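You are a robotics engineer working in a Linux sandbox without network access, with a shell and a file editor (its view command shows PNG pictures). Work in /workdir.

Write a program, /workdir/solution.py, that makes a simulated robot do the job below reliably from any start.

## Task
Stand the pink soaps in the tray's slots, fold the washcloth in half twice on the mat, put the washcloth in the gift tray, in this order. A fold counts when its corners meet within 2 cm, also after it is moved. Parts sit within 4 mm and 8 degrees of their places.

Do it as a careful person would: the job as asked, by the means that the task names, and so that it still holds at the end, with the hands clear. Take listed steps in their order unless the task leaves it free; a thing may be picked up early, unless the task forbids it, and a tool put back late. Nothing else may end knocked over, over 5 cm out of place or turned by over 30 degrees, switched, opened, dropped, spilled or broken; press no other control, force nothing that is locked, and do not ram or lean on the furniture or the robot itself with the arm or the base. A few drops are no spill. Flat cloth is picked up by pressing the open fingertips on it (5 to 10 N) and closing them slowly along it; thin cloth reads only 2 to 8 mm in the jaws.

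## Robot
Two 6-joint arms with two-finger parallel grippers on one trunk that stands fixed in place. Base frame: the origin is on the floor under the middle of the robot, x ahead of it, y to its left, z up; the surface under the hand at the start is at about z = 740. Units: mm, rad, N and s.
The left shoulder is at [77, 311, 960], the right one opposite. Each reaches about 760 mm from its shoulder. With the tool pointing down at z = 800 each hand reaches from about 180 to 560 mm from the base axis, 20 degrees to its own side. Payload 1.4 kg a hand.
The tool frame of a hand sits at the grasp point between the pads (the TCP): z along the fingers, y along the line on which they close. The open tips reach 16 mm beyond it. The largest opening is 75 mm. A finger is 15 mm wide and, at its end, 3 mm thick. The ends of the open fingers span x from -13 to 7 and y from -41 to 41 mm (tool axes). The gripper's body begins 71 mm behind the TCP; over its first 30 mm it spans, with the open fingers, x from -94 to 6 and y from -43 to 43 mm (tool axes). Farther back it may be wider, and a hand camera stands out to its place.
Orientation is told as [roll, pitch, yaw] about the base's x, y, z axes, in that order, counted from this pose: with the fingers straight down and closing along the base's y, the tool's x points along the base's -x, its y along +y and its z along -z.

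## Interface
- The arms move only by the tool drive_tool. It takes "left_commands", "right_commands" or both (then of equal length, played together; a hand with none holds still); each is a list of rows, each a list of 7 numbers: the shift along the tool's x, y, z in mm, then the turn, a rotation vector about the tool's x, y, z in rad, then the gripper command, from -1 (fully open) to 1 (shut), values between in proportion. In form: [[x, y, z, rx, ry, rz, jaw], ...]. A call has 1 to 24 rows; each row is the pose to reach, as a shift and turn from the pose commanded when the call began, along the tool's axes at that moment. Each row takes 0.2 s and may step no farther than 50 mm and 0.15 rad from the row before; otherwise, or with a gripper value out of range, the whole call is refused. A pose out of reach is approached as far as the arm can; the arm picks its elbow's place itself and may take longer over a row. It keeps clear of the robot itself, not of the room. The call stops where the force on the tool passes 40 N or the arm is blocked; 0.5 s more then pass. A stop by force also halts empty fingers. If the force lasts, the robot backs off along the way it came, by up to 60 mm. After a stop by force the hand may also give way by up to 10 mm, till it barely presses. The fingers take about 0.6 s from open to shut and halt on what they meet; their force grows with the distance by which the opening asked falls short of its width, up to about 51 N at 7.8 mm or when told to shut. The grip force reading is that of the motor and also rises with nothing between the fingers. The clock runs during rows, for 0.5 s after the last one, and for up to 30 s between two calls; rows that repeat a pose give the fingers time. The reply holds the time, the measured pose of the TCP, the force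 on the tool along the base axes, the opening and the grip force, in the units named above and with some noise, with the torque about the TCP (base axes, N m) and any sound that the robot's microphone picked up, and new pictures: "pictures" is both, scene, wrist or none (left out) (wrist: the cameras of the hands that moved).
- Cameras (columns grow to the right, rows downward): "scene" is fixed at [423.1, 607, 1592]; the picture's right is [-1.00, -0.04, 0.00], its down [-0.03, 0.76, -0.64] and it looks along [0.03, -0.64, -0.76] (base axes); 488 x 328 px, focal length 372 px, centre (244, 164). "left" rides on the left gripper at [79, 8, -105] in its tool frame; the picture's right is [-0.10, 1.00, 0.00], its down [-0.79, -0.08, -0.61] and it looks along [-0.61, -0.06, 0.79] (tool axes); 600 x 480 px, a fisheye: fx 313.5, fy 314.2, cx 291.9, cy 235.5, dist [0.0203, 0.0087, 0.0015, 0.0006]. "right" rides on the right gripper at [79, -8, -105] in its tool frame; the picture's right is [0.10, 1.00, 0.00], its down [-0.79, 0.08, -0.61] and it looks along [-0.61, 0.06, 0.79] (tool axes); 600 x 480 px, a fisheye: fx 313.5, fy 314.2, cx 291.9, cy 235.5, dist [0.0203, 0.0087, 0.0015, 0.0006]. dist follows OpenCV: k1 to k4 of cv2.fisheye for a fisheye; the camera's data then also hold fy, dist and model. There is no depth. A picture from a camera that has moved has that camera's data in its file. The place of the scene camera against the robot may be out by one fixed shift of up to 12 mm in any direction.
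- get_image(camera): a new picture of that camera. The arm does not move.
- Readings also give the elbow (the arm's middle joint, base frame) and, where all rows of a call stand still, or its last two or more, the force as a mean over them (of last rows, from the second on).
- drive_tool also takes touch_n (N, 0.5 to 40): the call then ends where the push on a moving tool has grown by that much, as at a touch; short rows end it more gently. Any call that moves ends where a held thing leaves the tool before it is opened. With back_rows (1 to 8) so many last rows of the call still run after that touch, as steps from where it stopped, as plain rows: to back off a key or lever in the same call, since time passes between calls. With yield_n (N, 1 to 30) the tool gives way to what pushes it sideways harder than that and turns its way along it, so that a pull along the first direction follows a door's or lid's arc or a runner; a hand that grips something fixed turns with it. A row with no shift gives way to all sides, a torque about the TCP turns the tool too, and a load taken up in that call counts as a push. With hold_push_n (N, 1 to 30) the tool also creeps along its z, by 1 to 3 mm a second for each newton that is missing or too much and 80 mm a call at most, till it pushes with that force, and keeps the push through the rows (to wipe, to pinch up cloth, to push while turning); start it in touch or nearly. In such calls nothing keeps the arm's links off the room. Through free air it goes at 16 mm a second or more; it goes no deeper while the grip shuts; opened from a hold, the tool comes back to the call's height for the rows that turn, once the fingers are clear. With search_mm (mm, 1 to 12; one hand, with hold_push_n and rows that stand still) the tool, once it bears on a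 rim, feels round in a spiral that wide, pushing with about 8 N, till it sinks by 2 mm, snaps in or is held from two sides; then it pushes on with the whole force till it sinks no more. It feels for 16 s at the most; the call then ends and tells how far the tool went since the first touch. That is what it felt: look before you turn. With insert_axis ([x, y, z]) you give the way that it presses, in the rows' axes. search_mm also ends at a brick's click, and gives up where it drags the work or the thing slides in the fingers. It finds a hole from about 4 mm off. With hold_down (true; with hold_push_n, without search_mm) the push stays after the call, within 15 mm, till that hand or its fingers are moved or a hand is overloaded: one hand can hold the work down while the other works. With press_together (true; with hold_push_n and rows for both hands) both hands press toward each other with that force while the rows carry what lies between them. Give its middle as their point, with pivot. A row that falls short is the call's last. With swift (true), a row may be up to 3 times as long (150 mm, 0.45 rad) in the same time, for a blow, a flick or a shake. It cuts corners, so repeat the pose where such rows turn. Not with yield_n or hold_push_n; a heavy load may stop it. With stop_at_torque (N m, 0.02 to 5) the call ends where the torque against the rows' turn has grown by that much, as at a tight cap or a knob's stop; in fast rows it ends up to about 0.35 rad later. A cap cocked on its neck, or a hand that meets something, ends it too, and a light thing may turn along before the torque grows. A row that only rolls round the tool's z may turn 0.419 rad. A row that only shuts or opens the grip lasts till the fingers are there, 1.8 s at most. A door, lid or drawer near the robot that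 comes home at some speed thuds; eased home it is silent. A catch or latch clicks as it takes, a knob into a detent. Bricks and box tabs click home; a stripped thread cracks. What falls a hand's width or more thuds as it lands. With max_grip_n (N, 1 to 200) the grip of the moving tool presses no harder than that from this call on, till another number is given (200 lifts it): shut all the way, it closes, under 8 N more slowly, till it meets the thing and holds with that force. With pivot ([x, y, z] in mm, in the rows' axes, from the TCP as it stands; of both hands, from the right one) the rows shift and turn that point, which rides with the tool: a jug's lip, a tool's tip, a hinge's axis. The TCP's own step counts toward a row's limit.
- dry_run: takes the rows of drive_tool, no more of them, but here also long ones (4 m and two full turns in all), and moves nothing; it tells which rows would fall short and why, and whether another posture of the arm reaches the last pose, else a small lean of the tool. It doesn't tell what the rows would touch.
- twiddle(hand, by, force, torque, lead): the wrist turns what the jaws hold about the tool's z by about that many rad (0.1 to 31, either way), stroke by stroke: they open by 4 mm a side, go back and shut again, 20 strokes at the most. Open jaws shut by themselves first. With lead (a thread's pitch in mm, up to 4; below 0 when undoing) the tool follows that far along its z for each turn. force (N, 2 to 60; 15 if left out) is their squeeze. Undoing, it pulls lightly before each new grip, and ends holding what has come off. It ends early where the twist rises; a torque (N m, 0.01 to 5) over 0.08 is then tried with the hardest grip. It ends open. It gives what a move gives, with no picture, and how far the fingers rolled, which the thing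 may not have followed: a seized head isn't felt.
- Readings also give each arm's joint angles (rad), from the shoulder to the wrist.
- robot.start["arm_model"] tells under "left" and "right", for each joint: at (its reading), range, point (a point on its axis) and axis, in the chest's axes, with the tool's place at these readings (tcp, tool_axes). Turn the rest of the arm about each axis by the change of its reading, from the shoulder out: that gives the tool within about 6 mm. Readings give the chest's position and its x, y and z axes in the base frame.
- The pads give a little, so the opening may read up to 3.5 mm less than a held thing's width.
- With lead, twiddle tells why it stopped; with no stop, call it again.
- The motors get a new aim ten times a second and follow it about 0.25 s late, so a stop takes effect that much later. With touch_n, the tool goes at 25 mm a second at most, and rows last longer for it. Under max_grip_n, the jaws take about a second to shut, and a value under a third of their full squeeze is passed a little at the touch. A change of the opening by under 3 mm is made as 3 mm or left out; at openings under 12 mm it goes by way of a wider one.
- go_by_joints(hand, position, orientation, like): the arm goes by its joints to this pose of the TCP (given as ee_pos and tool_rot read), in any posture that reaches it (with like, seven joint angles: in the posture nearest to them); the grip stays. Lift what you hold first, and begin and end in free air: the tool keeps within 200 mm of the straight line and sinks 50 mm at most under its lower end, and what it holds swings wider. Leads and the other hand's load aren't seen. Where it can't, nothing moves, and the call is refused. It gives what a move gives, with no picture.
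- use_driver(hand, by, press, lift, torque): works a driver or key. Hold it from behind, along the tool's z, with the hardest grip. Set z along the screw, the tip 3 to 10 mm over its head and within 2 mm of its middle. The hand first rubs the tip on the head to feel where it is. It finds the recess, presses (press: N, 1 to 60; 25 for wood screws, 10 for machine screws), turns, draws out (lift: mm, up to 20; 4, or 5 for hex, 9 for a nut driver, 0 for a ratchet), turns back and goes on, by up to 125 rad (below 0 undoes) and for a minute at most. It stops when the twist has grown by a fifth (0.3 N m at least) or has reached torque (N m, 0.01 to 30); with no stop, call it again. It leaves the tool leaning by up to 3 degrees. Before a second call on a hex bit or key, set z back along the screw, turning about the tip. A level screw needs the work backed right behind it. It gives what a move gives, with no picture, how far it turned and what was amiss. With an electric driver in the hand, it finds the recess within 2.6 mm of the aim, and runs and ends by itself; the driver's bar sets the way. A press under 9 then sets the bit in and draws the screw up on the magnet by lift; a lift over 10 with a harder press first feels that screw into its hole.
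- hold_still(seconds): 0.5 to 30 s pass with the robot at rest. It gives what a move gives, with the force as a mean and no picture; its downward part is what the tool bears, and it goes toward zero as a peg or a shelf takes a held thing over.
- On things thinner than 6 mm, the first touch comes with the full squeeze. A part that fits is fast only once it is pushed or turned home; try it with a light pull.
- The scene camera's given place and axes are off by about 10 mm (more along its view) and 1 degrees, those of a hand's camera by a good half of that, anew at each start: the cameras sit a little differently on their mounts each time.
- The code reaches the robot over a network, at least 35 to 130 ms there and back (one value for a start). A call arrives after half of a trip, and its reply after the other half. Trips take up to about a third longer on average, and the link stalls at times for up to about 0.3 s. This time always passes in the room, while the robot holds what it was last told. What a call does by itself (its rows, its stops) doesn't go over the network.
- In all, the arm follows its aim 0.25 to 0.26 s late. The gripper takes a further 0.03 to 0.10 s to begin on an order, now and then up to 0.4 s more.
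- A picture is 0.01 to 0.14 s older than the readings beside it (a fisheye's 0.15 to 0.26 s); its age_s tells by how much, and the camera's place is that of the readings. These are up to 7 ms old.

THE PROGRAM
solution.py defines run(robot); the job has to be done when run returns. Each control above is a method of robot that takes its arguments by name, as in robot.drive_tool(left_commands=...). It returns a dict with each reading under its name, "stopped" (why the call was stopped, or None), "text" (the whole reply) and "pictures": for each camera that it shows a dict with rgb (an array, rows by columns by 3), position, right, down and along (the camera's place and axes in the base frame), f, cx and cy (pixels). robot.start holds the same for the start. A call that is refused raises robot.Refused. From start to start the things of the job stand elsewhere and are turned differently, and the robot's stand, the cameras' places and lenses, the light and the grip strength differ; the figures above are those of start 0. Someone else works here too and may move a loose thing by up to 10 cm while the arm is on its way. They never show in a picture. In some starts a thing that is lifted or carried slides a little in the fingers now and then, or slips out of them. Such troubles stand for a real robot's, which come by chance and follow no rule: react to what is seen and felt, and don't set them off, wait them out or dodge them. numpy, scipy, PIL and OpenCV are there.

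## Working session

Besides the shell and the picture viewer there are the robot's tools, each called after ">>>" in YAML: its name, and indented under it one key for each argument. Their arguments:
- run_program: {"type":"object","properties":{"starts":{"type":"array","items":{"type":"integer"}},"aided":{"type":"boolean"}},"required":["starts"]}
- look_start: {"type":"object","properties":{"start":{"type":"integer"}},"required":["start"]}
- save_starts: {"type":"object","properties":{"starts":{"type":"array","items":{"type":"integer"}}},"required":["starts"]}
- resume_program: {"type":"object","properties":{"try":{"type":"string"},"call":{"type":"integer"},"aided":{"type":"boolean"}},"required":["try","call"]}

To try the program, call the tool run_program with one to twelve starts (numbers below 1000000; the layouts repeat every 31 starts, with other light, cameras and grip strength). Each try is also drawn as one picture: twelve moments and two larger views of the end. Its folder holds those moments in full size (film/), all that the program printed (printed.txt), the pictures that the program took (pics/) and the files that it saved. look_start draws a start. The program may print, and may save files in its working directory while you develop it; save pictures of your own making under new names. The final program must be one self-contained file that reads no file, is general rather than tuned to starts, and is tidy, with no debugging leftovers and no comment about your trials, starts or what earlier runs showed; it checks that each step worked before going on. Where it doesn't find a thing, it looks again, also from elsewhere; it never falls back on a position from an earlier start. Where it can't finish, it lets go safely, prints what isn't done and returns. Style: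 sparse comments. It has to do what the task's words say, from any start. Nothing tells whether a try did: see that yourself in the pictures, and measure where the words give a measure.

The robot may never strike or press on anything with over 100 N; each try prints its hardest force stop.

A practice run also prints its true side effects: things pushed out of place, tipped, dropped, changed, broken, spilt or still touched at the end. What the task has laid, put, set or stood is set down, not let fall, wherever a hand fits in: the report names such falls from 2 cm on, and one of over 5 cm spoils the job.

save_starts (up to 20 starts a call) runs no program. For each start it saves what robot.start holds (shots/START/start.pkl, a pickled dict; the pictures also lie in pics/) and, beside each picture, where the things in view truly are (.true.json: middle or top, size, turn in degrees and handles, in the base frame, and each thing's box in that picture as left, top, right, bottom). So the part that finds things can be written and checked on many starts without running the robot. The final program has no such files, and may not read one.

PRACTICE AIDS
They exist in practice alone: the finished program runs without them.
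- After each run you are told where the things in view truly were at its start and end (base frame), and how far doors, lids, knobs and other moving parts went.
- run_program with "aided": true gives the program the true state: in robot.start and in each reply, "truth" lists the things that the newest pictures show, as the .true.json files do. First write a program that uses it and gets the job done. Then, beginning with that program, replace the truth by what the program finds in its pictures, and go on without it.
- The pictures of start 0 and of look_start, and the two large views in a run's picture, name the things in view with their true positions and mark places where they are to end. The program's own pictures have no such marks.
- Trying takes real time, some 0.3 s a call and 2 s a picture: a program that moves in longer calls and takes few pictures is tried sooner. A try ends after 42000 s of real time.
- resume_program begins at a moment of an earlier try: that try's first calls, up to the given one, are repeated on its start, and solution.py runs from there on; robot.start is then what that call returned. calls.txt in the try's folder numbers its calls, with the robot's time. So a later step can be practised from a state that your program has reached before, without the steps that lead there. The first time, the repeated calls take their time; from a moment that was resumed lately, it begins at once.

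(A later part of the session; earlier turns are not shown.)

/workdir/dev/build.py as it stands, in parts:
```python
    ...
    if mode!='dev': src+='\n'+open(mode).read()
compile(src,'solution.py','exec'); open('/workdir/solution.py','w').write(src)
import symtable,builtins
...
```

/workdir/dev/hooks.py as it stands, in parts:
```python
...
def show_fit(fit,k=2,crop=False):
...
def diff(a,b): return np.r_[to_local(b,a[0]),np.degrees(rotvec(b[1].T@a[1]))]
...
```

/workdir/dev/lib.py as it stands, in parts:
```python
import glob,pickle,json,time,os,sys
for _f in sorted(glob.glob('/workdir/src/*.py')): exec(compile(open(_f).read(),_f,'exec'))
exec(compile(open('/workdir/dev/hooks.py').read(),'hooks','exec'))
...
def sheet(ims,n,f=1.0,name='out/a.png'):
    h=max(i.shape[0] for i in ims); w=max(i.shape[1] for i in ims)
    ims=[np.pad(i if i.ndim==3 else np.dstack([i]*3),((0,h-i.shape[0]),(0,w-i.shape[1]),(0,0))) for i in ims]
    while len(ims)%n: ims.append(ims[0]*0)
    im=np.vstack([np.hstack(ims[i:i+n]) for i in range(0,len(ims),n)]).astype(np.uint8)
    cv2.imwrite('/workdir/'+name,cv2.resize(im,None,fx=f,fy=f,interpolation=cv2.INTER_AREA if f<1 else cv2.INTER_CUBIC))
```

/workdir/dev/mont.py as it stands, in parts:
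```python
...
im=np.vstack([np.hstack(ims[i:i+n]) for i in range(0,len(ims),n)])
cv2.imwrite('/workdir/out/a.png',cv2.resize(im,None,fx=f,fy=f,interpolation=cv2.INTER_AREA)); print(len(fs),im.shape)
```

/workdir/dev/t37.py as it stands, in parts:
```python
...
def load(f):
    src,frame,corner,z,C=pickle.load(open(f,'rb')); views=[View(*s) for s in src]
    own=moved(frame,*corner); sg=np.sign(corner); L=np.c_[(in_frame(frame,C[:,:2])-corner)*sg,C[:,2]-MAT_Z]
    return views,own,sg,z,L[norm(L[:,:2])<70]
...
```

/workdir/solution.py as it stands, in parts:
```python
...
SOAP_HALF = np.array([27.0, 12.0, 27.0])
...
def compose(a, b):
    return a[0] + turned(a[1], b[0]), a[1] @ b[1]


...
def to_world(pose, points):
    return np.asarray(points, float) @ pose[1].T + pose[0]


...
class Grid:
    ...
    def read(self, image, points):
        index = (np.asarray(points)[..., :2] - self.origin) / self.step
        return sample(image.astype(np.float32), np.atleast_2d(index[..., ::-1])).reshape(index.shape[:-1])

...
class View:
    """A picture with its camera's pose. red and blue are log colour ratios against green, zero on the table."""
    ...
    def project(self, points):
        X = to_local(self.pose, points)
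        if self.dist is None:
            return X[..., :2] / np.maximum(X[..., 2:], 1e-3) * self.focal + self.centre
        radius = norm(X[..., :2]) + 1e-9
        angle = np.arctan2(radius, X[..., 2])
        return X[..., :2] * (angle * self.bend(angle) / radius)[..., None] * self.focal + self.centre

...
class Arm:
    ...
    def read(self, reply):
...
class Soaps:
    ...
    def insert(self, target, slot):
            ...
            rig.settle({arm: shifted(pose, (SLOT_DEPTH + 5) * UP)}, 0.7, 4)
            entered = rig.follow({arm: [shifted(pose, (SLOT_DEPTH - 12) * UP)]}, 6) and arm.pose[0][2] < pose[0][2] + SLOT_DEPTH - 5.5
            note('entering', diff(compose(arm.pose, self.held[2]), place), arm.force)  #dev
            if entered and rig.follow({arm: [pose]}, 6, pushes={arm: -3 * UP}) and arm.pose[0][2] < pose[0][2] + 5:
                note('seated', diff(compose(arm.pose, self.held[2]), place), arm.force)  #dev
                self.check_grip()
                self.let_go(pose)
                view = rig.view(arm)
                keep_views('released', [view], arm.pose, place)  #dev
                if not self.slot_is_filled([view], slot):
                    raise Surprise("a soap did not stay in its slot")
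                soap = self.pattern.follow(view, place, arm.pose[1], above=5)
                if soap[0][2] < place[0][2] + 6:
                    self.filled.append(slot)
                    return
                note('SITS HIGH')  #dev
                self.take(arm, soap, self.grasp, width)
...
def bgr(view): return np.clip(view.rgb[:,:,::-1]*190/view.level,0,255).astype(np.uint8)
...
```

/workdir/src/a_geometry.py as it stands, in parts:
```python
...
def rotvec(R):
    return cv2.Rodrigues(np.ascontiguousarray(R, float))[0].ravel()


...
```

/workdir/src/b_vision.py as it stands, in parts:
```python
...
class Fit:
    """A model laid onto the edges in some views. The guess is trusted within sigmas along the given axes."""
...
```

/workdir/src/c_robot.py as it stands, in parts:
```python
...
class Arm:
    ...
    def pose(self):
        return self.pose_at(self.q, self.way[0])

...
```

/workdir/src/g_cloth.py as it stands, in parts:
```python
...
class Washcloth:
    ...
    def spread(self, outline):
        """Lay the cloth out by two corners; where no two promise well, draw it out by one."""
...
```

```bash
cd /workdir && cat dev/lib.py | head -40; cat > dev/t53.py <<'E'
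# t53 RUN a b: soap views k(a)..k(b) with the believed soap drawn in
import sys,glob,pickle,re; sys.path.insert(0,'/workdir'); exec(open('/workdir/solution.py').read())
run,a,b=sys.argv[1],int(sys.argv[2]),int(sys.argv[3]); ims=[]
for f in sorted(glob.glob(f'/workdir/runs/{run}/k*.pkl')):
    k,tag=re.search(r'k(\d+)_(\w+)',f.split('/')[-1]).groups()
    if not a<=int(k)<=b or tag not in('over','released','hover','closed'): continue
    d=pickle.load(open(f,'rb')); v=View(*d[0][0])
    soap={'over':lambda:compose(d[1],d[2]),'released':lambda:d[2],'hover':lambda:d[1],'closed':lambda:d[2]}[tag]()
    K=2; im=cv2.resize(bgr(v),None,fx=K,fy=K,interpolation=cv2.INTER_CUBIC)
    C=np.array(list(itertools.product((-1,1),repeat=3)))*SOAP_HALF; P=v.project(to_world(soap,C))*K
    for i in range(8):
        for j in range(i):
            if (C[i]!=C[j]).sum()==1: cv2.line(im,tuple(np.int32(P[i])),tuple(np.int32(P[j])),(0,255,0),1,cv2.LINE_AA)
    c=np.int32(P.mean(0)); r=200; im=np.pad(im,((r,r),(r,r),(0,0)))[c[1]:c[1]+2*r,c[0]:c[0]+2*r].copy()
    cv2.putText(im,f'{k} {tag}',(5,20),0,0.6,(0,0,255),2); ims.append(im)
n=4; ims+=[0*ims[0]]*(-len(ims)%n)
cv2.imwrite('/workdir/out/a.png',np.vstack([np.hstack(ims[i:i+n]) for i in range(0,len(ims),n)]))
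E
python3 dev/t53.py 057_start7 5 15
```

```text
import glob,pickle,json,time,os,sys
for _f in sorted(glob.glob('/workdir/src/*.py')): exec(compile(open(_f).read(),_f,'exec'))
exec(compile(open('/workdir/dev/hooks.py').read(),'hooks','exec'))
np.set_printoptions(precision=2,suppress=True,linewidth=220)
def things(s):
    o={}
    for c in ['scene','right','left']:
        for t in json.load(open(f'/workdir/shots/{s%31}/pics/000_{c}.true.json'))['things']: o[(t['name'],tuple(t.get('centre',t.get('top'))))]=t
    return list(o.values())
def sheet(ims,n,f=1.0,name='out/a.png'):
    h=max(i.shape[0] for i in ims); w=max(i.shape[1] for i in ims)
    ims=[np.pad(i if i.ndim==3 else np.dstack([i]*3),((0,h-i.shape[0]),(0,w-i.shape[1]),(0,0))) for i in ims]
    while len(ims)%n: ims.append(ims[0]*0)
    im=np.vstack([np.hstack(ims[i:i+n]) for i in range(0,len(ims),n)]).astype(np.uint8)
    cv2.imwrite('/workdir/'+name,cv2.resize(im,None,fx=f,fy=f,interpolation=cv2.INTER_AREA if f<1 else cv2.INTER_CUBIC))
```

View /workdir/out/a.png

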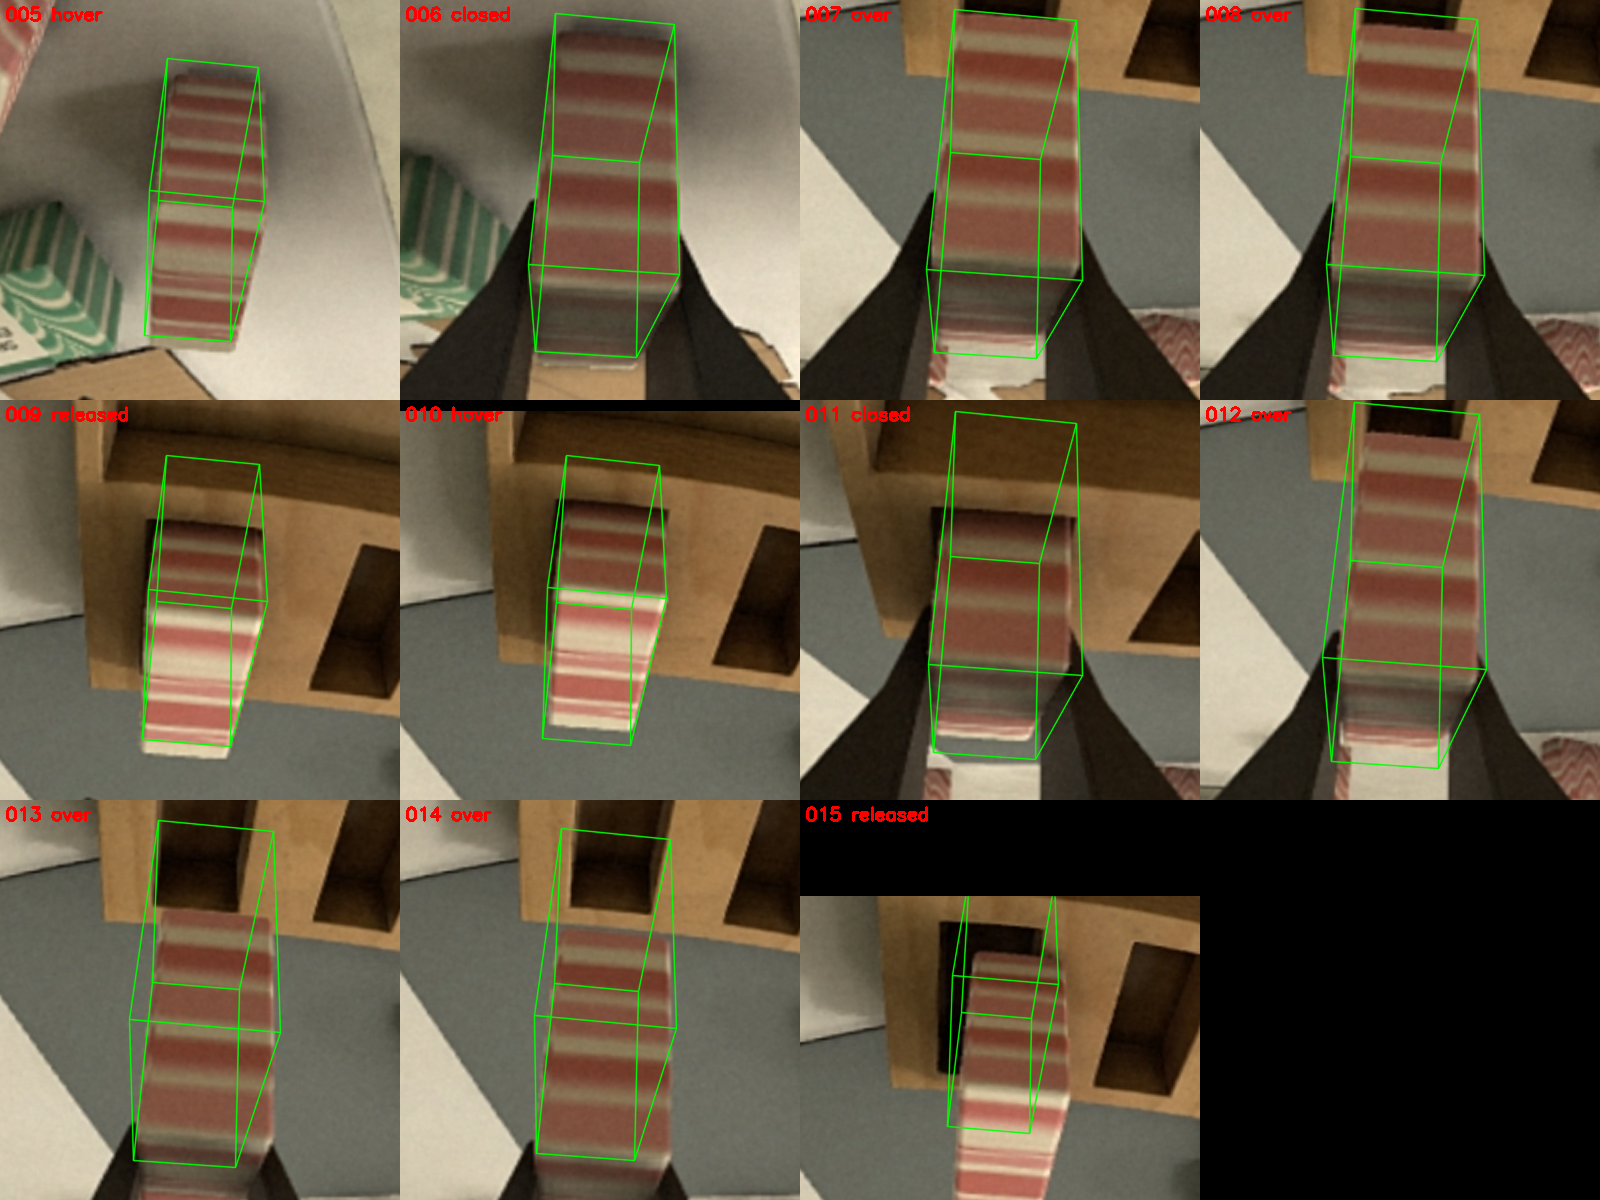

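```bash
cd /workdir && ls runs/057_start3 | grep "^k0[0-3]" | tr '\n' ' '; python3 dev/t53.py 057_start3 16 28
```

```text
k001_tour_left.pkl k002_tour_right.pkl k003_tray.pkl k004_stock.pkl k005_hover.pkl k006_closed.pkl k007_over.pkl k008_released.pkl k009_hover.pkl k010_closed.pkl k011_over.pkl k012_hover.pkl k013_closed.pkl k014_over.pkl k015_released.pkl k016_hover.pkl k017_closed.pkl k018_over.pkl k019_over.pkl k020_over.pkl k021_over.pkl k022_released.pkl k023_hover.pkl k024_closed.pkl k025_over.pkl k026_released.pkl k027_hover.pkl k028_closed.pkl k029_over.pkl k030_released.pkl k031_tray.pkl k032_cloth.pkl k034_cloth.pkl k036_cloth.pkl k038_corner.pkl k039_corner.pkl 
```

View /workdir/out/a.png

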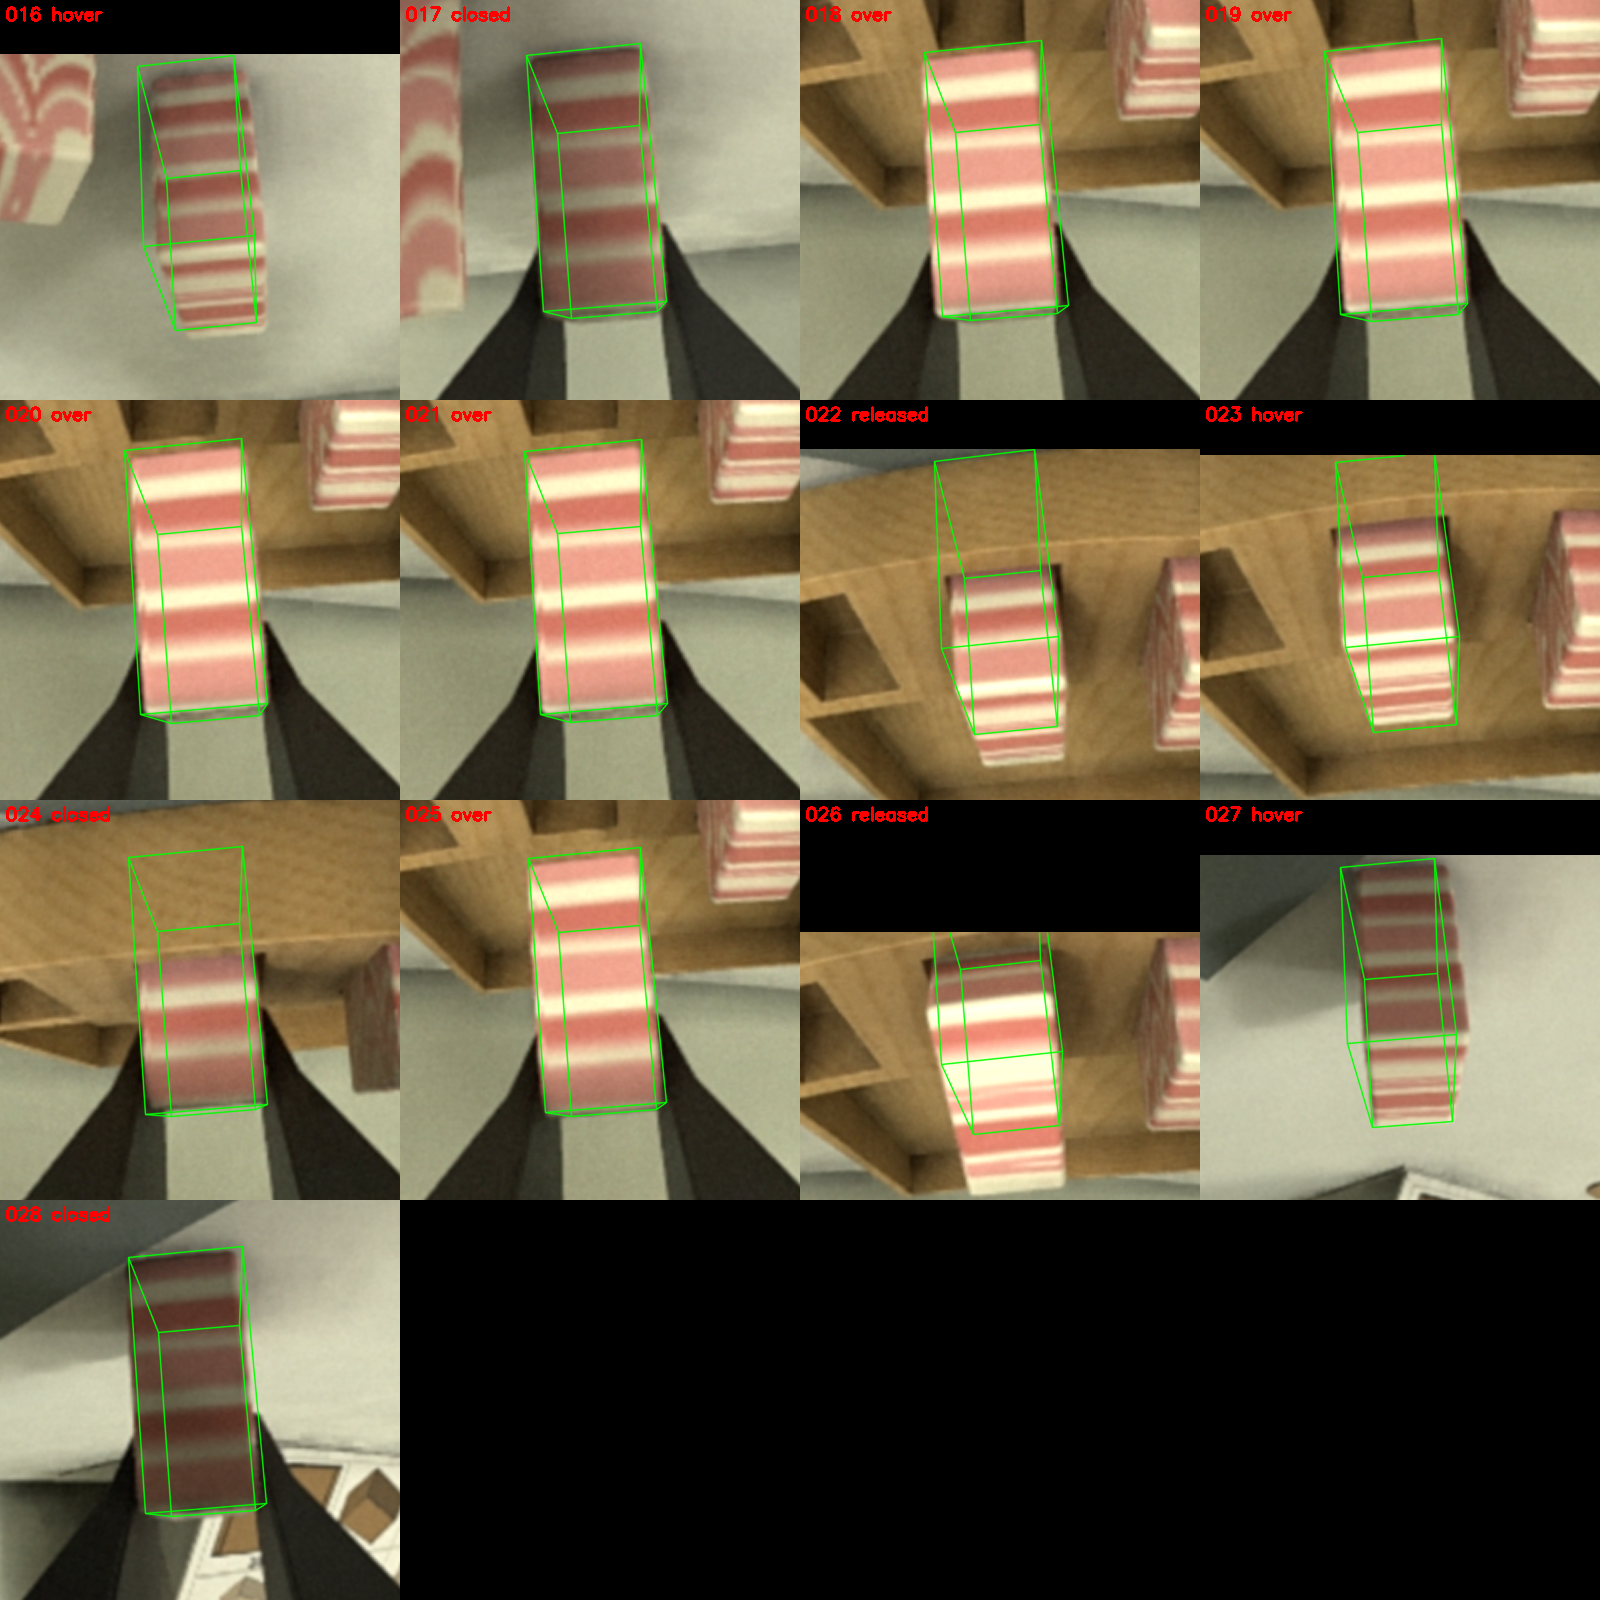

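```bash
cd /workdir && for r in runs/0[3-5]*; do if grep -q "PICK" $r/log.txt 2>/dev/null; then echo -n "$(basename $r): picks $(grep -c PICK $r/log.txt) entering $(grep -c entering $r/log.txt) seated $(grep -c seated $r/log.txt) high $(grep -c 'SITS HIGH' $r/log.txt) | "; sed -n '1,/SOAPS DONE/p' $r/log.txt | grep "SURPRISE\|TROUBLE" | sed 's/.*SURPRISE//' | cut -c1-32 | tr '\n' ';'; echo; fi; done; grep -B3 -A0 "SURPRISE a soap slipped" runs/0[3-5]*/log.txt | grep -v settle | cut -c6-150
```

```text
032_start0: picks 10 entering 7 seated 7 high 0 |  no more soaps were found;
033_start12: picks 8 entering 4 seated 4 high 0 |  a soap is no longer where it wa;
033_start29: picks 12 entering 4 seated 3 high 0 |  a soap is no longer where it wa; a soap is no longer where it wa; a soap is no longer where it wa; a soap is no longer where it wa; a soap is no longer where it wa; a soap is no longer where it wa;[285 577s] TROUBLE there is nowh;
033_start4: picks 5 entering 4 seated 4 high 0 | 
033_start7: picks 6 entering 4 seated 4 high 0 |  a soap slipped out of the finge;
039_start1: picks 2 entering 2 seated 1 high 0 | [96 174s] TROUBLE row 4 steps fa;
039_start2: picks 6 entering 4 seated 4 high 0 | 
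039_start3: picks 19 entering 3 seated 3 high 0 |  a soap slipped out of the finge; the fingers met something on th; the fingers met something on th; the fingers met something on th; the fingers met something on th; the fingers met something on th; the fingers met something on th; the fingers met something on th; the fingers met something on th; the fingers met something on th; the fingers met something on th; the fingers met something on th; the fingers met something on th; the fingers met something on th; the fingers met something on th;[470 921s] TROUBLE the fingers m;
039_start5: picks 8 entering 4 seated 4 high 0 |  a soap slipped out of the finge;
051_start1: picks 17 entering 15 seated 4 high 0 |  a soap is no longer where it wa; a soap is no longer where it wa; a soap is no longer where it wa; a soap is no longer where it wa; a soap is no longer where it wa; a soap is no longer where it wa; a soap is no longer where it wa; a soap is no longer where it wa; a soap is no longer where it wa; a soap is no longer where it wa; a soap is no longer where it wa; a soap slipped out of the finge; the tray is no longer where it ; a soap did not stay in its slot;
051_start29: picks 8 entering 6 seated 4 high 0 | 
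051_start3: picks 8 entering 6 seated 4 high 0 |  a soap slipped out of the finge; a soap slipped out of the finge;
051_start5: picks 7 entering 4 seated 4 high 0 | 
053_start11: picks 6 entering 4 seated 4 high 0 |  a soap slipped out of the finge;
053_start12: picks 11 entering 4 seated 4 high 0 |  a soap is no longer where it wa; a soap is no longer where it wa; a soap is no longer where it wa;
053_start6: picks 7 entering 4 seated 4 high 0 | 
053_start9: picks 10 entering 4 seated 4 high 0 |  a soap slipped out of the finge; a soap slipped out of the finge; a soap slipped out of the finge;
054_start21: picks 4 entering 4 seated 4 high 0 | 
054_start22: picks 5 entering 4 seated 4 high 0 | 
054_start4: picks 6 entering 7 seated 4 high 0 | 
054_start8: picks 5 entering 4 seated 4 high 0 | 
057_start1: picks 4 entering 7 seated 4 high 0 | 
057_start23: picks 6 entering 5 seated 4 high 0 | 
057_start25: picks 6 entering 4 seated 4 high 0 | 
057_start3: picks 5 entering 8 seated 5 high 1 | 
057_start7: picks 5 entering 8 seated 5 high 1 |  a soap did not stay in its slot;
057_start9: picks 7 entering 5 seated 4 high 0 | 
033_start7/log.txt-[116 195s] gripped 23.60 [-2.12  0.1  -0.92 -0.08 -0.22  0.03]
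033_start7/log.txt-[117 197s] PLACE [ 535.76 -171.86  769.    -60.  ] False
033_start7/log.txt-[118 198s]   ! ['stopped in row 1 (left hand): the held thing left the tool; the commanded pose is now the measured one']
033_start7/log.txt:[119 199s] SURPRISE a soap slipped out of the fingers

039_start3/log.txt-[84 149s] gripped 23.70 [ 1.33  0.43  2.57 -0.2   0.19 -0.14]
039_start3/log.txt-[85 151s]   ! ['stopped in row 5 (left hand): the held thing left the tool; the commanded pose is now the measured one']
039_start3/log.txt:[86 152s] SURPRISE a soap slipped out of the fingers

039_start5/log.txt-[147 269s] gripped 23.50 [ 2.61 -0.24  4.4   0.21  0.32 -0.14]
039_start5/log.txt-[148 271s]   ! ['stopped in row 5 (left hand): the held thing left the tool; the commanded pose is now the measured one']
039_start5/log.txt:[149 273s] SURPRISE a soap slipped out of the fingers

051_start1/log.txt-[376 794s]   pattern [-0.97  0.17  0.72  0.    0.    0.  ] 0.99 1056
051_start1/log.txt-[376 794s] in hand [-0.75  1.09  0.27  0.16 -0.03  0.17] 99
051_start1/log.txt-[377 797s]   ! ['stopped in row 5 (left hand): the held thing left the tool; the commanded pose is now the measured one']
051_start1/log.txt:[378 799s] SURPRISE a soap slipped out of the fingers

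051_start3/log.txt-[131 226s]   pattern [-1.91  0.43  0.94  0.    0.    0.  ] 0.99 1711
051_start3/log.txt-[131 226s] in hand [-1.88 -0.02  1.57 -0.14 -0.    0.04] 109
051_start3/log.txt-[132 228s]   ! ['stopped in row 5 (left hand): the held thing left the tool; the commanded pose is now the measured one']
051_start3/log.txt:[133 230s] SURPRISE a soap slipped out of the fingers

051_start3/log.txt-[190 336s]   pattern [ 0.24 -0.73  1.36  0.    0.    0.  ] 0.93 1711
051_start3/log.txt-[190 336s] in hand [ 0.3   0.23  1.56 -0.2  -0.02  0.1 ] 136
051_start3/log.txt-[191 338s]   ! ['stopped in row 5 (right hand): the held thing left the tool; the commanded pose is now the measured one']
051_start3/log.txt:[192 339s] SURPRISE a soap slipped out of the fingers

053_start11/log.txt-[103 179s]   pattern [ 0.33 -0.17 -1.81  0.    0.    0.  ] 0.69 1838
053_start11/log.txt-[103 179s] in hand [-1.   -0.13 -2.19  0.07  0.    0.47] 86
053_start11/log.txt-[104 182s]   ! ['stopped in row 5 (left hand): the held thing left the tool; the commanded pose is now the measured one']
053_start11/log.txt:[105 183s] SURPRISE a soap slipped out of the fingers

053_start9/log.txt-[89 158s]   pattern [-1.67 -0.52  0.17  0.    0.    0.  ] 0.97 2271
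053_start9/log.txt-[89 158s] in hand [-1.79 -1.26  0.34 -0.08  0.03  0.16] 124
053_start9/log.txt-[90 161s]   ! ['stopped in row 5 (left hand): the held thing left the tool; the commanded pose is now the measured one']
053_start9/log.txt:[91 162s] SURPRISE a soap slipped out of the fingers

053_start9/log.txt-[114 204s]   pattern [-0.42 -0.59  0.29  0.    0.    0.  ] 0.97 2217
053_start9/log.txt-[114 204s] in hand [-0.65 -2.24  0.27 -0.07 -0.    0.03] 127
053_start9/log.txt-[115 206s]   ! ['stopped in row 5 (left hand): the held thing left the tool; the commanded pose is now the measured one']
053_start9/log.txt:[116 208s] SURPRISE a soap slipped out of the fingers

053_start9/log.txt-[174 310s] in hand [-1.02  0.27 -2.03  0.3   0.07  0.03] 90
053_start9/log.txt-[175 312s] PLACE [351.96 -73.37 769.     0.  ] False
053_start9/log.txt-[176 314s]   ! ['stopped in row 6 (left hand): the held thing left the tool; the commanded pose is now the measured one']
053_start9/log.txt:[177 316s] SURPRISE a soap slipped out of the fingers
```

```bash
cd /workdir && sed -n 330,521p src/c_robot.py
```

```text
        ring = np.arange(12) * np.pi / 6
        rays = target + radius * np.c_[np.cos(ring), np.sin(ring), 0 * ring] - eye[fine, None]
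        shown = in_sight(rays, R[fine])
        worth = shown * -unit(rays)[..., 2] * np.minimum(distance / norm(rays), 1) ** 0.5
        q, eye, seen, views = q[fine], eye[fine], np.zeros(len(ring)), []
        for _ in range(count if fine.any() else 0):
            apart = np.min([norm(eye - view.pose[0]) / distance for view in views] + [np.full(len(q), 0.6)], axis=0)
            need = 0.35 ** seen
            best = np.argmax(3 * worth @ need / need.sum() + (1 if radius else 2) * apart - 0.12 * norm(q - arm.q))
            self.swing({arm: q[best]}, {} if len(arm.load) else {arm: FULL_OPENING})
            seen += shown[best]
            views.append(self.view(arm))
        return views

    def look_from(self, arm, target, side, points, floor=785.0):
        """A close view of a target and some points about it, as nearly from a given side as the arm allows."""
        random = np.random.default_rng(self.looks)
        self.looks += 1
        yaw, lean, roll, distance, x, y = random.uniform([-np.pi, -0.9, -0.7, 150, -0.16, -0.35], [np.pi, 1.2, 0.7, 280, 0.25, 0.35], (80000, 6)).T
        R = hand_turn(yaw, lean) @ rot_x(roll)
        back = -turned(R, unit(LINE_OF_SIGHT + np.c_[x, y, 0 * x]))
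        eye = target + back * distance[:, None]
        costs = np.where(in_sight(points - eye[:, None], R).all(-1), norm(back - side) + distance / 700, np.inf)
        some = np.argsort(costs)[:4000]
        q = arm.joints((eye[some] - R[some] @ arm.eye()[0], R[some]))
        fine = (joint_margin(q) > 0.08) & np.isfinite(costs[some])
        fine[fine] = (self.room(arm.body(q[fine], FULL_OPENING), floor=floor) > 25) & (self.gap({arm: q[fine]}) > 40)
        if not fine.any():
            raise Surprise("the %s hand can't get a close view" % arm.name)
        self.swing({arm: q[fine][np.argmin(costs[some][fine] + 0.04 * norm(q[fine] - arm.q))]}, {arm: FULL_OPENING}, floor)
        return self.view(arm)

    def hidden_by_fingers(self, arm, picture):
        if arm.hidden is None:
            return None
        hidden = arm.hidden.astype(np.uint8)
        lens = View(picture, arm.eye(), arm.white)
        if arm.width < FULL_OPENING - 3:
            hidden[:int(lens.project([0, 0, -68])[1]) - 25] = 0
            cv2.fillConvexPoly(hidden, cv2.convexHull(cv2.findNonZero(hidden)), 1)
        for points in filter(len, [*finger_points(max(arm.width, 0), 1.8), arm.load]):
            cv2.fillConvexPoly(hidden, cv2.convexHull(np.int32(lens.project(points))), 1)
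        return cv2.dilate(hidden, disc(3)) > 0

    def scene_view(self):
        picture = self.picture("scene")
        view = View(picture, self.scene_pose, self.scene_white, self.hidden_by_arms(View(picture, self.scene_pose, 0)))
        view.source = (picture, self.scene_pose, self.scene_white, view.open < 0.5)  #dev
        return view

    def hidden_by_arms(self, view):
        hidden = np.zeros(view.grey.shape, np.uint8)
        for arm in self.arms:
            for centre, radius in zip(*arm.body(arm.q)):
                depth = to_local(view.pose, centre)[2]
                if depth > 100:
                    cv2.circle(hidden, tuple(map(int, view.project(centre))), int((radius + 14) * view.focal[0] / depth), 1, -1)
        return hidden > 0


# ---------------------------------------------------------------- calibration

class Survey:
    """Finds the arms' and cameras' errors, and the mat, from how the mat looks at various poses of the hands."""

    def __init__(self, rig):
        self.rig = rig
        self.sights, self.misfits = [], []
        self.mat = self.first_mat = None

    def run(self):
        rig = self.rig
        rig.stay(rig.arms, 2, {arm: FULL_OPENING for arm in rig.arms})
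        rig.park(*rig.arms)
        rig.mat = self.mat = self.first_mat = self.locate_mat()
        for arm in rig.arms:
            self.tour(arm)
            rig.park(arm)
        self.align_scene()
        rig.mat = self.mat

    def locate_mat(self):
        rig = self.rig
        fit = find_mat(rig.scene_view())
        for arm, yaw in itertools.product(rig.arms, (0.6, 0.0)):
            if fit is None:
                turn = -arm.side * yaw
                rig.swing({arm: solve_joints(arm.side, (arm_base(arm.side) + rot_z(turn) @ [300, 0, 70], hand_turn(turn, 0.15)))})
                fit = find_mat(rig.view(arm))
                rig.park(arm)
        if fit is None:
            raise Trouble("the mat was not found")
        return at_height(fit.pose[0], MAT_Z), rot_z(heading(fit.pose[1][:, 0]))

    def outlooks(self, arm, count):
        """Joint angles, as unlike as possible, at which the camera has the mat in sight; in the order of a short tour."""
        random = np.random.default_rng(count)
        options = []
        for _ in range(2500):
            yaw, lean, roll, height = random.uniform([-2, -0.35, -0.45, 885], [2, 0.75, 0.45, 1010])
            R = hand_turn(yaw - 0.6 * arm.side, lean) @ rot_x(roll)
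            aim = R @ LINE_OF_SIGHT
            eye = self.mat[0] + [*random.uniform(-50, 50, 2), 0] - aim * (height + (R @ arm.eye()[0])[2] - MAT_Z) / -aim[2]
            pose = eye - R @ arm.eye()[0], R
            q = arm.joints(pose)
            if joint_margin(q) > 0.12 and aim[2] < -0.6 and eye[2] > 900 and pose[0][0] > 240 and abs(q[5]) < 1.5 and q[0] > -0.3:
                if self.rig.room(arm.body(q), floor=800) > 45 and self.rig.gap({arm: q}) > 50:
                    options.append(q)
        if len(options) < count:
            raise Trouble("the %s hand can't get a view of the mat" % arm.name)
        options = np.array(options)
        chosen = [options[norm(options - np.median(options, axis=0)).argmin()]]
        while len(chosen) < count:
            chosen.append(options[norm((options[:, None] - chosen) * [1.5, 1, 1, 1, 1.5, 0.6]).min(1).argmax()])
        order, left = [chosen[0]], chosen[1:]
        while left:
            order.append(left.pop(int(np.argmin([np.abs(q - order[-1]).max() for q in left]))))
        return order

    def tour(self, arm):
        """Look at the mat from more and more places, till enough of the sights agree."""
        rig, shots = self.rig, []
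        for count in (9, 6, 5):
            for q in self.outlooks(arm, count):
                rig.swing({arm: q}, floor=830)
                picture = rig.picture(arm.name)
                shots.append((picture, arm.q, arm.way[0]))
                arm.mounts.append(compose(inverse(chain(arm.side, arm.q)[0]), given_pose(picture)))
            keep('tour_' + arm.name, shots[-count:])  #dev
            self.digest(arm, shots)
            if sum(sight[0] is arm and misfit < 10 for sight, misfit in zip(self.sights, self.misfits)) >= 7:
                return
        raise Trouble("the %s hand's camera doesn't show the mat well enough" % arm.name)

    def digest(self, arm, shots):
        views = [View(picture, given_pose(picture)) for picture, _, _ in shots]
        arm.white = np.median([view.white for view in views], axis=0)
        arm.tips, gripper = fingertips([view.grey / view.level for view in views])
        arm.hidden = cv2.dilate(gripper.astype(np.uint8), disc(2)) > 0
        arm.lens = views[0]
        for reaches in (None, (12, 8, 5, 3, 3)):
            self.sights = [sight for sight in self.sights if sight[0] is not arm]
            for picture, q, way in shots:
                view = View(picture, arm.camera_pose(given_pose(picture), q, way), arm.white, arm.hidden)
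                fit = find_mat(view) if reaches is None else Fit([view], mat_model, self.mat, [8, 8, 8, 0.03, 0.03, 0.03], reaches)
                if fit is not None and fit.support >= 70 and norm(fit.pose[0] - self.mat[0]) < 90:
                    self.sights.append((arm, given_pose(picture), q, way, compose(inverse(view.pose), fit.pose), fit.information))
            self.solve()
        note(arm.name, 'errors', arm.errors[:3], np.degrees(arm.errors[3:12]), arm.errors[12:15], np.degrees(arm.errors[15:]), 'misfits', np.array(self.misfits), 'mat', self.mat[0], np.degrees(heading(self.mat[1][:, 0])))  #dev

    def solve(self):
        arms, size = self.rig.arms, len(ERROR_SIGMAS)
        prior = np.r_[ERROR_SIGMAS, ERROR_SIGMAS, 30, 30, 0.05] ** -2
        for iteration in range(10):
            drift = np.r_[arms[0].errors, arms[1].errors, (self.mat[0] - self.first_mat[0])[:2], rotvec(self.mat[1] @ self.first_mat[1].T)[2]]
            H, b = np.diag(prior), prior * drift
            self.misfits = []
            for arm, given, q, way, relative, information in self.sights:
                camera = arm.camera_pose(given, q, way)
                centre, R = compose(camera, relative)
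                miss = np.r_[centre - self.mat[0], rotvec(R @ self.mat[1].T)]
                miss[5] = wrap(miss[5], np.pi / 2)
                shake = np.array(frame_twists(camera, centre)).T * np.repeat([0.35, 0.0008], 3)
                W = np.linalg.inv(shake @ shake.T + 0.4 ** 2 * np.linalg.inv(information + np.diag(np.repeat([1e-4, 1.0], 3))))
                self.misfits.append(np.sqrt(miss @ W @ miss))
                W = W / (1 + miss @ W @ miss / (16 + 1e4 * 0.2 ** iteration))
                J = np.zeros((6, len(prior)))
                J[:, arms.index(arm) * size + np.arange(size)] = arm.error_twists(camera, q, way, centre)
                J[[0, 1, 5], [-3, -2, -1]] = -1
                H, b = H + J.T @ W @ J, b + J.T @ W @ miss
            for index, arm in enumerate(arms):
                if arm.tips is not None:
                    miss = self.tip_miss(arm, np.zeros(6))
                    J = np.zeros((4, len(prior)))
                    J[:, index * size + np.arange(12, 18)] = np.array([self.tip_miss(arm, 1e-4 * e) - miss for e in np.eye(6)]).T / 1e-4
                    weight = 0.3 / (1 + miss @ miss / (25 + 1e4 * 0.2 ** iteration))
                    H, b = H + weight * J.T @ J, b + weight * J.T @ miss
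            step = -np.linalg.solve(H, b)
            for index, arm in enumerate(arms):
                arm.errors = arm.errors + step[index * size:(index + 1) * size]
            self.mat = self.mat[0] + [*step[-3:-1], 0], rot_z(step[-1]) @ self.mat[1]

    def tip_miss(self, arm, change):
        arm.lens.pose = compose(arm.mount(), pose_of(arm.errors[12:18] + change))
        return (arm.lens.project(OPEN_TIPS) - arm.tips).ravel()

    def align_scene(self):
        view = self.rig.scene_view()
        fit = find_mat(view)
        self.rig.scene_white = view.white
        if fit is not None and norm(fit.pose[0] - self.mat[0]) < 90:
            self.rig.scene_pose = compose(self.mat, compose(inverse(fit.pose), view.pose))
```

```bash
cd /workdir && awk -F'[][ ]' '$2>=121 && $2<=152' runs/057_start3/log.txt | sed 's/  */ /g' | cut -c1-150; grep -h -B7 "entering" runs/05[1-7]*/log.txt | grep "slot (\|entering" | sed 's/  */ /g; s/\[ /[/g' | awk '/slot/{s=$0} /entering/{split($0,a,/[][]/); split(a[4],v," "); if (v[3]>17) print s, "=>", a[4], a[6]}' | cut -c1-170
```

```text
[121 220s] PLACE [ 471.7 -230.47 775.21 -58.5 ] True
[123 223s] pattern [-0.36 -1.67 0.55 -0. -0.9 0. ] 0.99 1407
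[123 223s] slot (0, 0) [ 0.45 0.25 0.88 0.16 0.38 -0.21] 186 232
[124 225s] settle [-1.66 2.39 -4.01 0.81 0.25 -0.05]
[125 227s] settle [ 0.15 -1.13 0.67 -0.33 0.24 -0.02]
[126 229s] settle [ 0.74 0.47 -0.02 0.16 -0.19 -0.19]
[127 231s] settle [ 0.01 0.48 0.89 -0.09 0.19 0.06]
[128 232s] entering [-0.45 0.05 21.47 -0.21 0.01 0.03] [0.5 0.8 4.2]
[131 235s] pattern [-0.3 0.34 0.06 -0. -0.36 0. ] 0.99 1407
[131 235s] slot (0, 0) [ 1.87 1.22 -1.05 0.15 0.14 -0.28] 189 231
[132 237s] settle [-0.04 2.51 -3.51 0.49 0.5 -0.05]
[133 239s] settle [-0.56 0.27 -1.26 0.22 -0.24 -0.18]
[134 240s] entering [ 1.55 -0.93 24.03 0.45 -0.43 -0.23] [-0.7 1. 4.2]
[137 243s] pattern [ 0.46 0.26 0.25 0. 0.08 -0. ] 0.99 1407
[137 243s] slot (2.5, 0) [ 3.36 0.86 -5. 0.31 -0.18 0.06] 194 240
[138 245s] settle [-0.23 2.69 -2.85 0.49 0.42 -0.26]
[139 247s] settle [-1.09 -1.76 -0.52 -0. -0.26 0.27]
[140 249s] settle [-0.41 -0.77 1.5 -0.07 -0.03 -0.17]
[141 251s] settle [-0.1 -0.37 1.39 -0.07 0.01 -0.15]
[142 252s] entering [ 1.13 0.13 27.21 -0.03 -0.4 -0.07] [-3.8 7. 5.8]
[145 255s] pattern [-0.1 -0.33 0.06 -0. -0.01 0. ] 0.99 1407
[145 255s] slot (-2.5, 0) [ 4.58 1.19 -6.37 0.29 -0.5 0.09] 203 240
[146 257s] settle [ 0.1 0.35 0.67 -0. 0.1 -0.2 ]
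[147 259s] entering [ 4.04 0.88 18.05 0.08 -1.17 -0.21] [0. 0.4 1.3]
[148 260s] seated [ 5.1 0.29 4.05 0.14 -1.32 0.01] [-1. 1.6 4.4]
[151 264s] slot cover 2 1.00
[151 264s] pattern [ 8.31 1.1 7.57 -0. -2.15 -0. ] 0.98 392
[151 264s] SITS HIGH
[344 741s] slot (0, 0) [4.37 -0.34 -3.28 -0.03 1.01 -1.15] 140 150 => -1.22 1.79 24.19 0.67 0.24 -0.12 0.2 0.9 4.6
[352 753s] slot (0, 0) [-3.76 3.25 -6.55 0.46 0.55 0.08] 87 151 => -1.6 0.91 26.79 0.61 -0.07 0.04 -0.1 0.3 7.2
[406 858s] slot (0, 0) [-2.23 6.63 2.14 -0.24 0.26 -0.37] 76 211 => 2.09 0.52 21.85 0.6 -0.5 -0.08 -0.6 1.6 2.6
[414 870s] slot (0, 0) [-1.83 8.36 3.57 -0.22 0.19 -1.25] 86 215 => 2.28 0.6 20.55 0.61 -1. 0.09 1.7 -0.1 2.1
[422 881s] slot (2.5, 0) [-1.17 7.49 3.4 -0.53 0.64 -0.17] 92 215 => 3.96 0.42 20.51 0.55 -0.73 -0.33 -7.2 6.5 2.3
[430 893s] slot (-2.5, 0) [-1.68 7.88 3.05 -0.15 0.26 -1.08] 82 215 => 2.14 1.02 19.99 0.63 -0.75 -0.22 0.4 0.7 1.5
[436 901s] slot (0, 2) [-1.29 7.37 2.38 -0.23 0.16 -0.67] 83 215 => 3.42 1.84 21.56 0.52 -0.8 -0.2  -1.5 1.2 2.2
[441 908s] slot (0, -2) [-3.12 7.91 1.72 0.03 -0.23 -1.05] 86 215 => -1.59 -0.82 20.76 0.17 -0.35 0.06 -2.2 2.6 0.8
[448 918s] slot (5, 0) [-0.84 7.11 2.72 -0.14 0.2 -0.36] 89 214 => 1.84 0.7 21.56 0.45 -0.79 -0.21 0.4 0.6 3.2
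[456 930s] slot (-5, 0) [-2.7 5.98 4.75 -0.2 0.38 -0.36] 78 208 => 2.31 1.72 19.55 0.47 -0.79 0.04 2. -1.2 0.8
[521 1057s] slot (0, 0) [3.66 2.52 8.62 -0.13 0.08 -0.04] 89 121 => 0.56 -0.87 23.3 -0.07 -0.25 0.2  2.7 -1. 3.6
[187 343s] slot (0, 0) [0.08 -0.29 -0.95 -0.04 -0.16 0.12] 61 104 => -4.1 0.18 25.01 -0.11 1.75 -0.02 -2. 1.2 6.7
[104 184s] slot (0, 0) [0.31 0.84 1.23 0.74 0.35 0.17] 209 245 => -0.11 0.66 24.57 0.05 -0.22 0.  3.2 -1.3 6.8
[109 190s] slot (0, 0) [2.04 5.13 -1.29 0.93 0.29 0.08] 196 249 => -1.73 -0.66 26.38 -0.06 0.27 0.04 4.5 -0.7 6.7
[74 122s] slot (0, 0) [1.21 -0.81 -1.38 0.37 -0.07 0.27] 208 240 => 0.38 0.46 17.41 0.02 -0.05 -0.07 0.1 -0.8 0.1
[127 214s] slot (0, 0) [-1.8 -1.56 0.7 -0.02 0.01 0.1 ] 52 95 => 3.7 1.4 19.4 0.25 -1.01 0.14 -1.6 0.5 4.6
[75 132s] slot (0, 0) [0.2 -1.02 -0.82 0.84 0.12 0.11] 230 249 => -0.78 0.74 23.74 0.08 -0.51 0.44 2.3 3.6 6.7
[83 144s] slot (0, 0) [0.55 -1.96 -0.94 0.63 0.18 0.56] 228 248 => -0.38 -0.03 23.55 -0.29 -0.62 0.61 2.8 4.3 5.5
[91 156s] slot (2.5, 0) [-0.41 -3.04 -1.51 0.39 0.23 0.61] 228 249 => -1. 1.47 18.05 -0.14 -0.54 0.33 3.5 2.4 3.1
[145 272s] slot (0, 0) [1.2 -0.35 1.02 0.09 -0.06 0.51] 46 101 => 0.25 0.68 17.21 0.25 -0.49 0.44 -1.3 1. 6.7
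[94 171s] slot (0, 0) [0.44 -1.86 6.57 0.63 0.14 0.72] 206 279 => 2.28 -1.5 19.55 -0.24 -0.34 -0.41 3.9 -1.2 3.6
[102 183s] slot (0, 0) [1.65 2.78 1.93 0.79 -0.28 0.86] 226 275 => 3.12 0.41 22.73 0.11 -0.79 0.01 -0.4 2.1 3.4
[110 195s] slot (2.5, 0) [2.76 2.8 0.97 0.91 -0.4 0.93] 226 274 => 2.22 -0.35 24.28 -0.23 -0.17 -0.34 1. 1.8 3.7
[116 203s] slot (-2.5, 0) [2.66 3.48 1.92 0.82 -0.52 0.86] 225 272 => 3.66 0.9 17.28 0.57 -0.48 -0.1  3.6 -2.3 0.4
[91 158s] slot (0, 0) [0.29 -2.02 1.07 -0.02 -0.26 -0.07] 128 132 => -0.36 0.19 21.01 -0.04 0.3 0.13 0.1 0.3 4. 
[123 223s] slot (0, 0) [0.45 0.25 0.88 0.16 0.38 -0.21] 186 232 => -0.45 0.05 21.47 -0.21 0.01 0.03 0.5 0.8 4.2
[131 235s] slot (0, 0) [1.87 1.22 -1.05 0.15 0.14 -0.28] 189 231 => 1.55 -0.93 24.03 0.45 -0.43 -0.23 -0.7 1. 4.2
[137 243s] slot (2.5, 0) [3.36 0.86 -5. 0.31 -0.18 0.06] 194 240 => 1.13 0.13 27.21 -0.03 -0.4 -0.07 -3.8 7. 5.8
[145 255s] slot (-2.5, 0) [4.58 1.19 -6.37 0.29 -0.5 0.09] 203 240 => 4.04 0.88 18.05 0.08 -1.17 -0.21 0. 0.4 1.3
[72 124s] slot (0, 0) [-1.5 3.98 -1.22 0.53 0.1 -0.11] 225 249 => 0.49 0.85 26.11 0.11 -0.11 -0.19 1.9 -1.1 7.7
[94 153s] slot (2.5, 0) [-0.25 3.53 -2.07 0.35 0.3 0.07] 223 246 => 0.5 0.09 18.87 -0.09 -0.06 -0.12 1.8 -1.7 4.7
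[170 308s] slot (0, 0) [1.08 0.13 1.43 -0.15 -0.17 -0. ] 54 91 => 1.45 -0.07 21.83 -0.42 -0.53 -0.46 0.8 -0.2 4.3
```

```bash
cd /workdir && cat > dev/t54.py <<'E'
# t54 RUN a b filled: tray fits in the 'over' views
import sys; sys.path.insert(0,'/workdir/dev'); exec(open('/workdir/dev/lib.py').read()); import re
run,a,b=sys.argv[1],int(sys.argv[2]),int(sys.argv[3]); filled=eval(sys.argv[4]); ims=[]
for f in sorted(glob.glob(f'/workdir/runs/{run}/k*_over.pkl')):
    k=int(re.search(r'k(\d+)_',f.split('/')[-1]).group(1))
    if not a<=k<=b: continue
    d=pickle.load(open(f,'rb')); v=View(*d[0][0]); tray=d[3]
    fit=Fit([v],functools.partial(tray_model,filled=filled),tray,[4,4,1.5,0.005,0.005,0.02],(10,6,4,3,3))
    print(k,diff(fit.pose,tray),fit.support,fit.in_sight,fit.spread[:3],'cam',v.pose[0],np.degrees(rotvec(v.pose[1])),d[0][0][0].get('age_s'))
    ims+=show_fit(fit,1.3)
sheet(ims,2)
E
python3 dev/t54.py 057_start3 18 21 "[0,1]"
```

```text
18 [ 0.45  0.25  0.88  0.16  0.38 -0.21] 186 232 [0.16 0.37 0.15] cam [ 399.61 -100.98  865.05] [92.62 19.37 25.56] 0.209
19 [ 1.87  1.22 -1.05  0.15  0.14 -0.28] 189 231 [0.15 0.34 0.14] cam [402.96 -99.34 865.83] [93.48 19.66 25.68] 0.225
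20 [ 3.36  0.86 -5.    0.31 -0.18  0.06] 194 240 [0.15 0.31 0.13] cam [ 402.23 -100.88  865.83] [93.92 20.07 25.73] 0.211
21 [ 4.58  1.19 -6.37  0.29 -0.5   0.09] 203 240 [0.15 0.31 0.13] cam [ 401.19 -100.26  866.52] [93.9  19.73 25.52] 0.213
```

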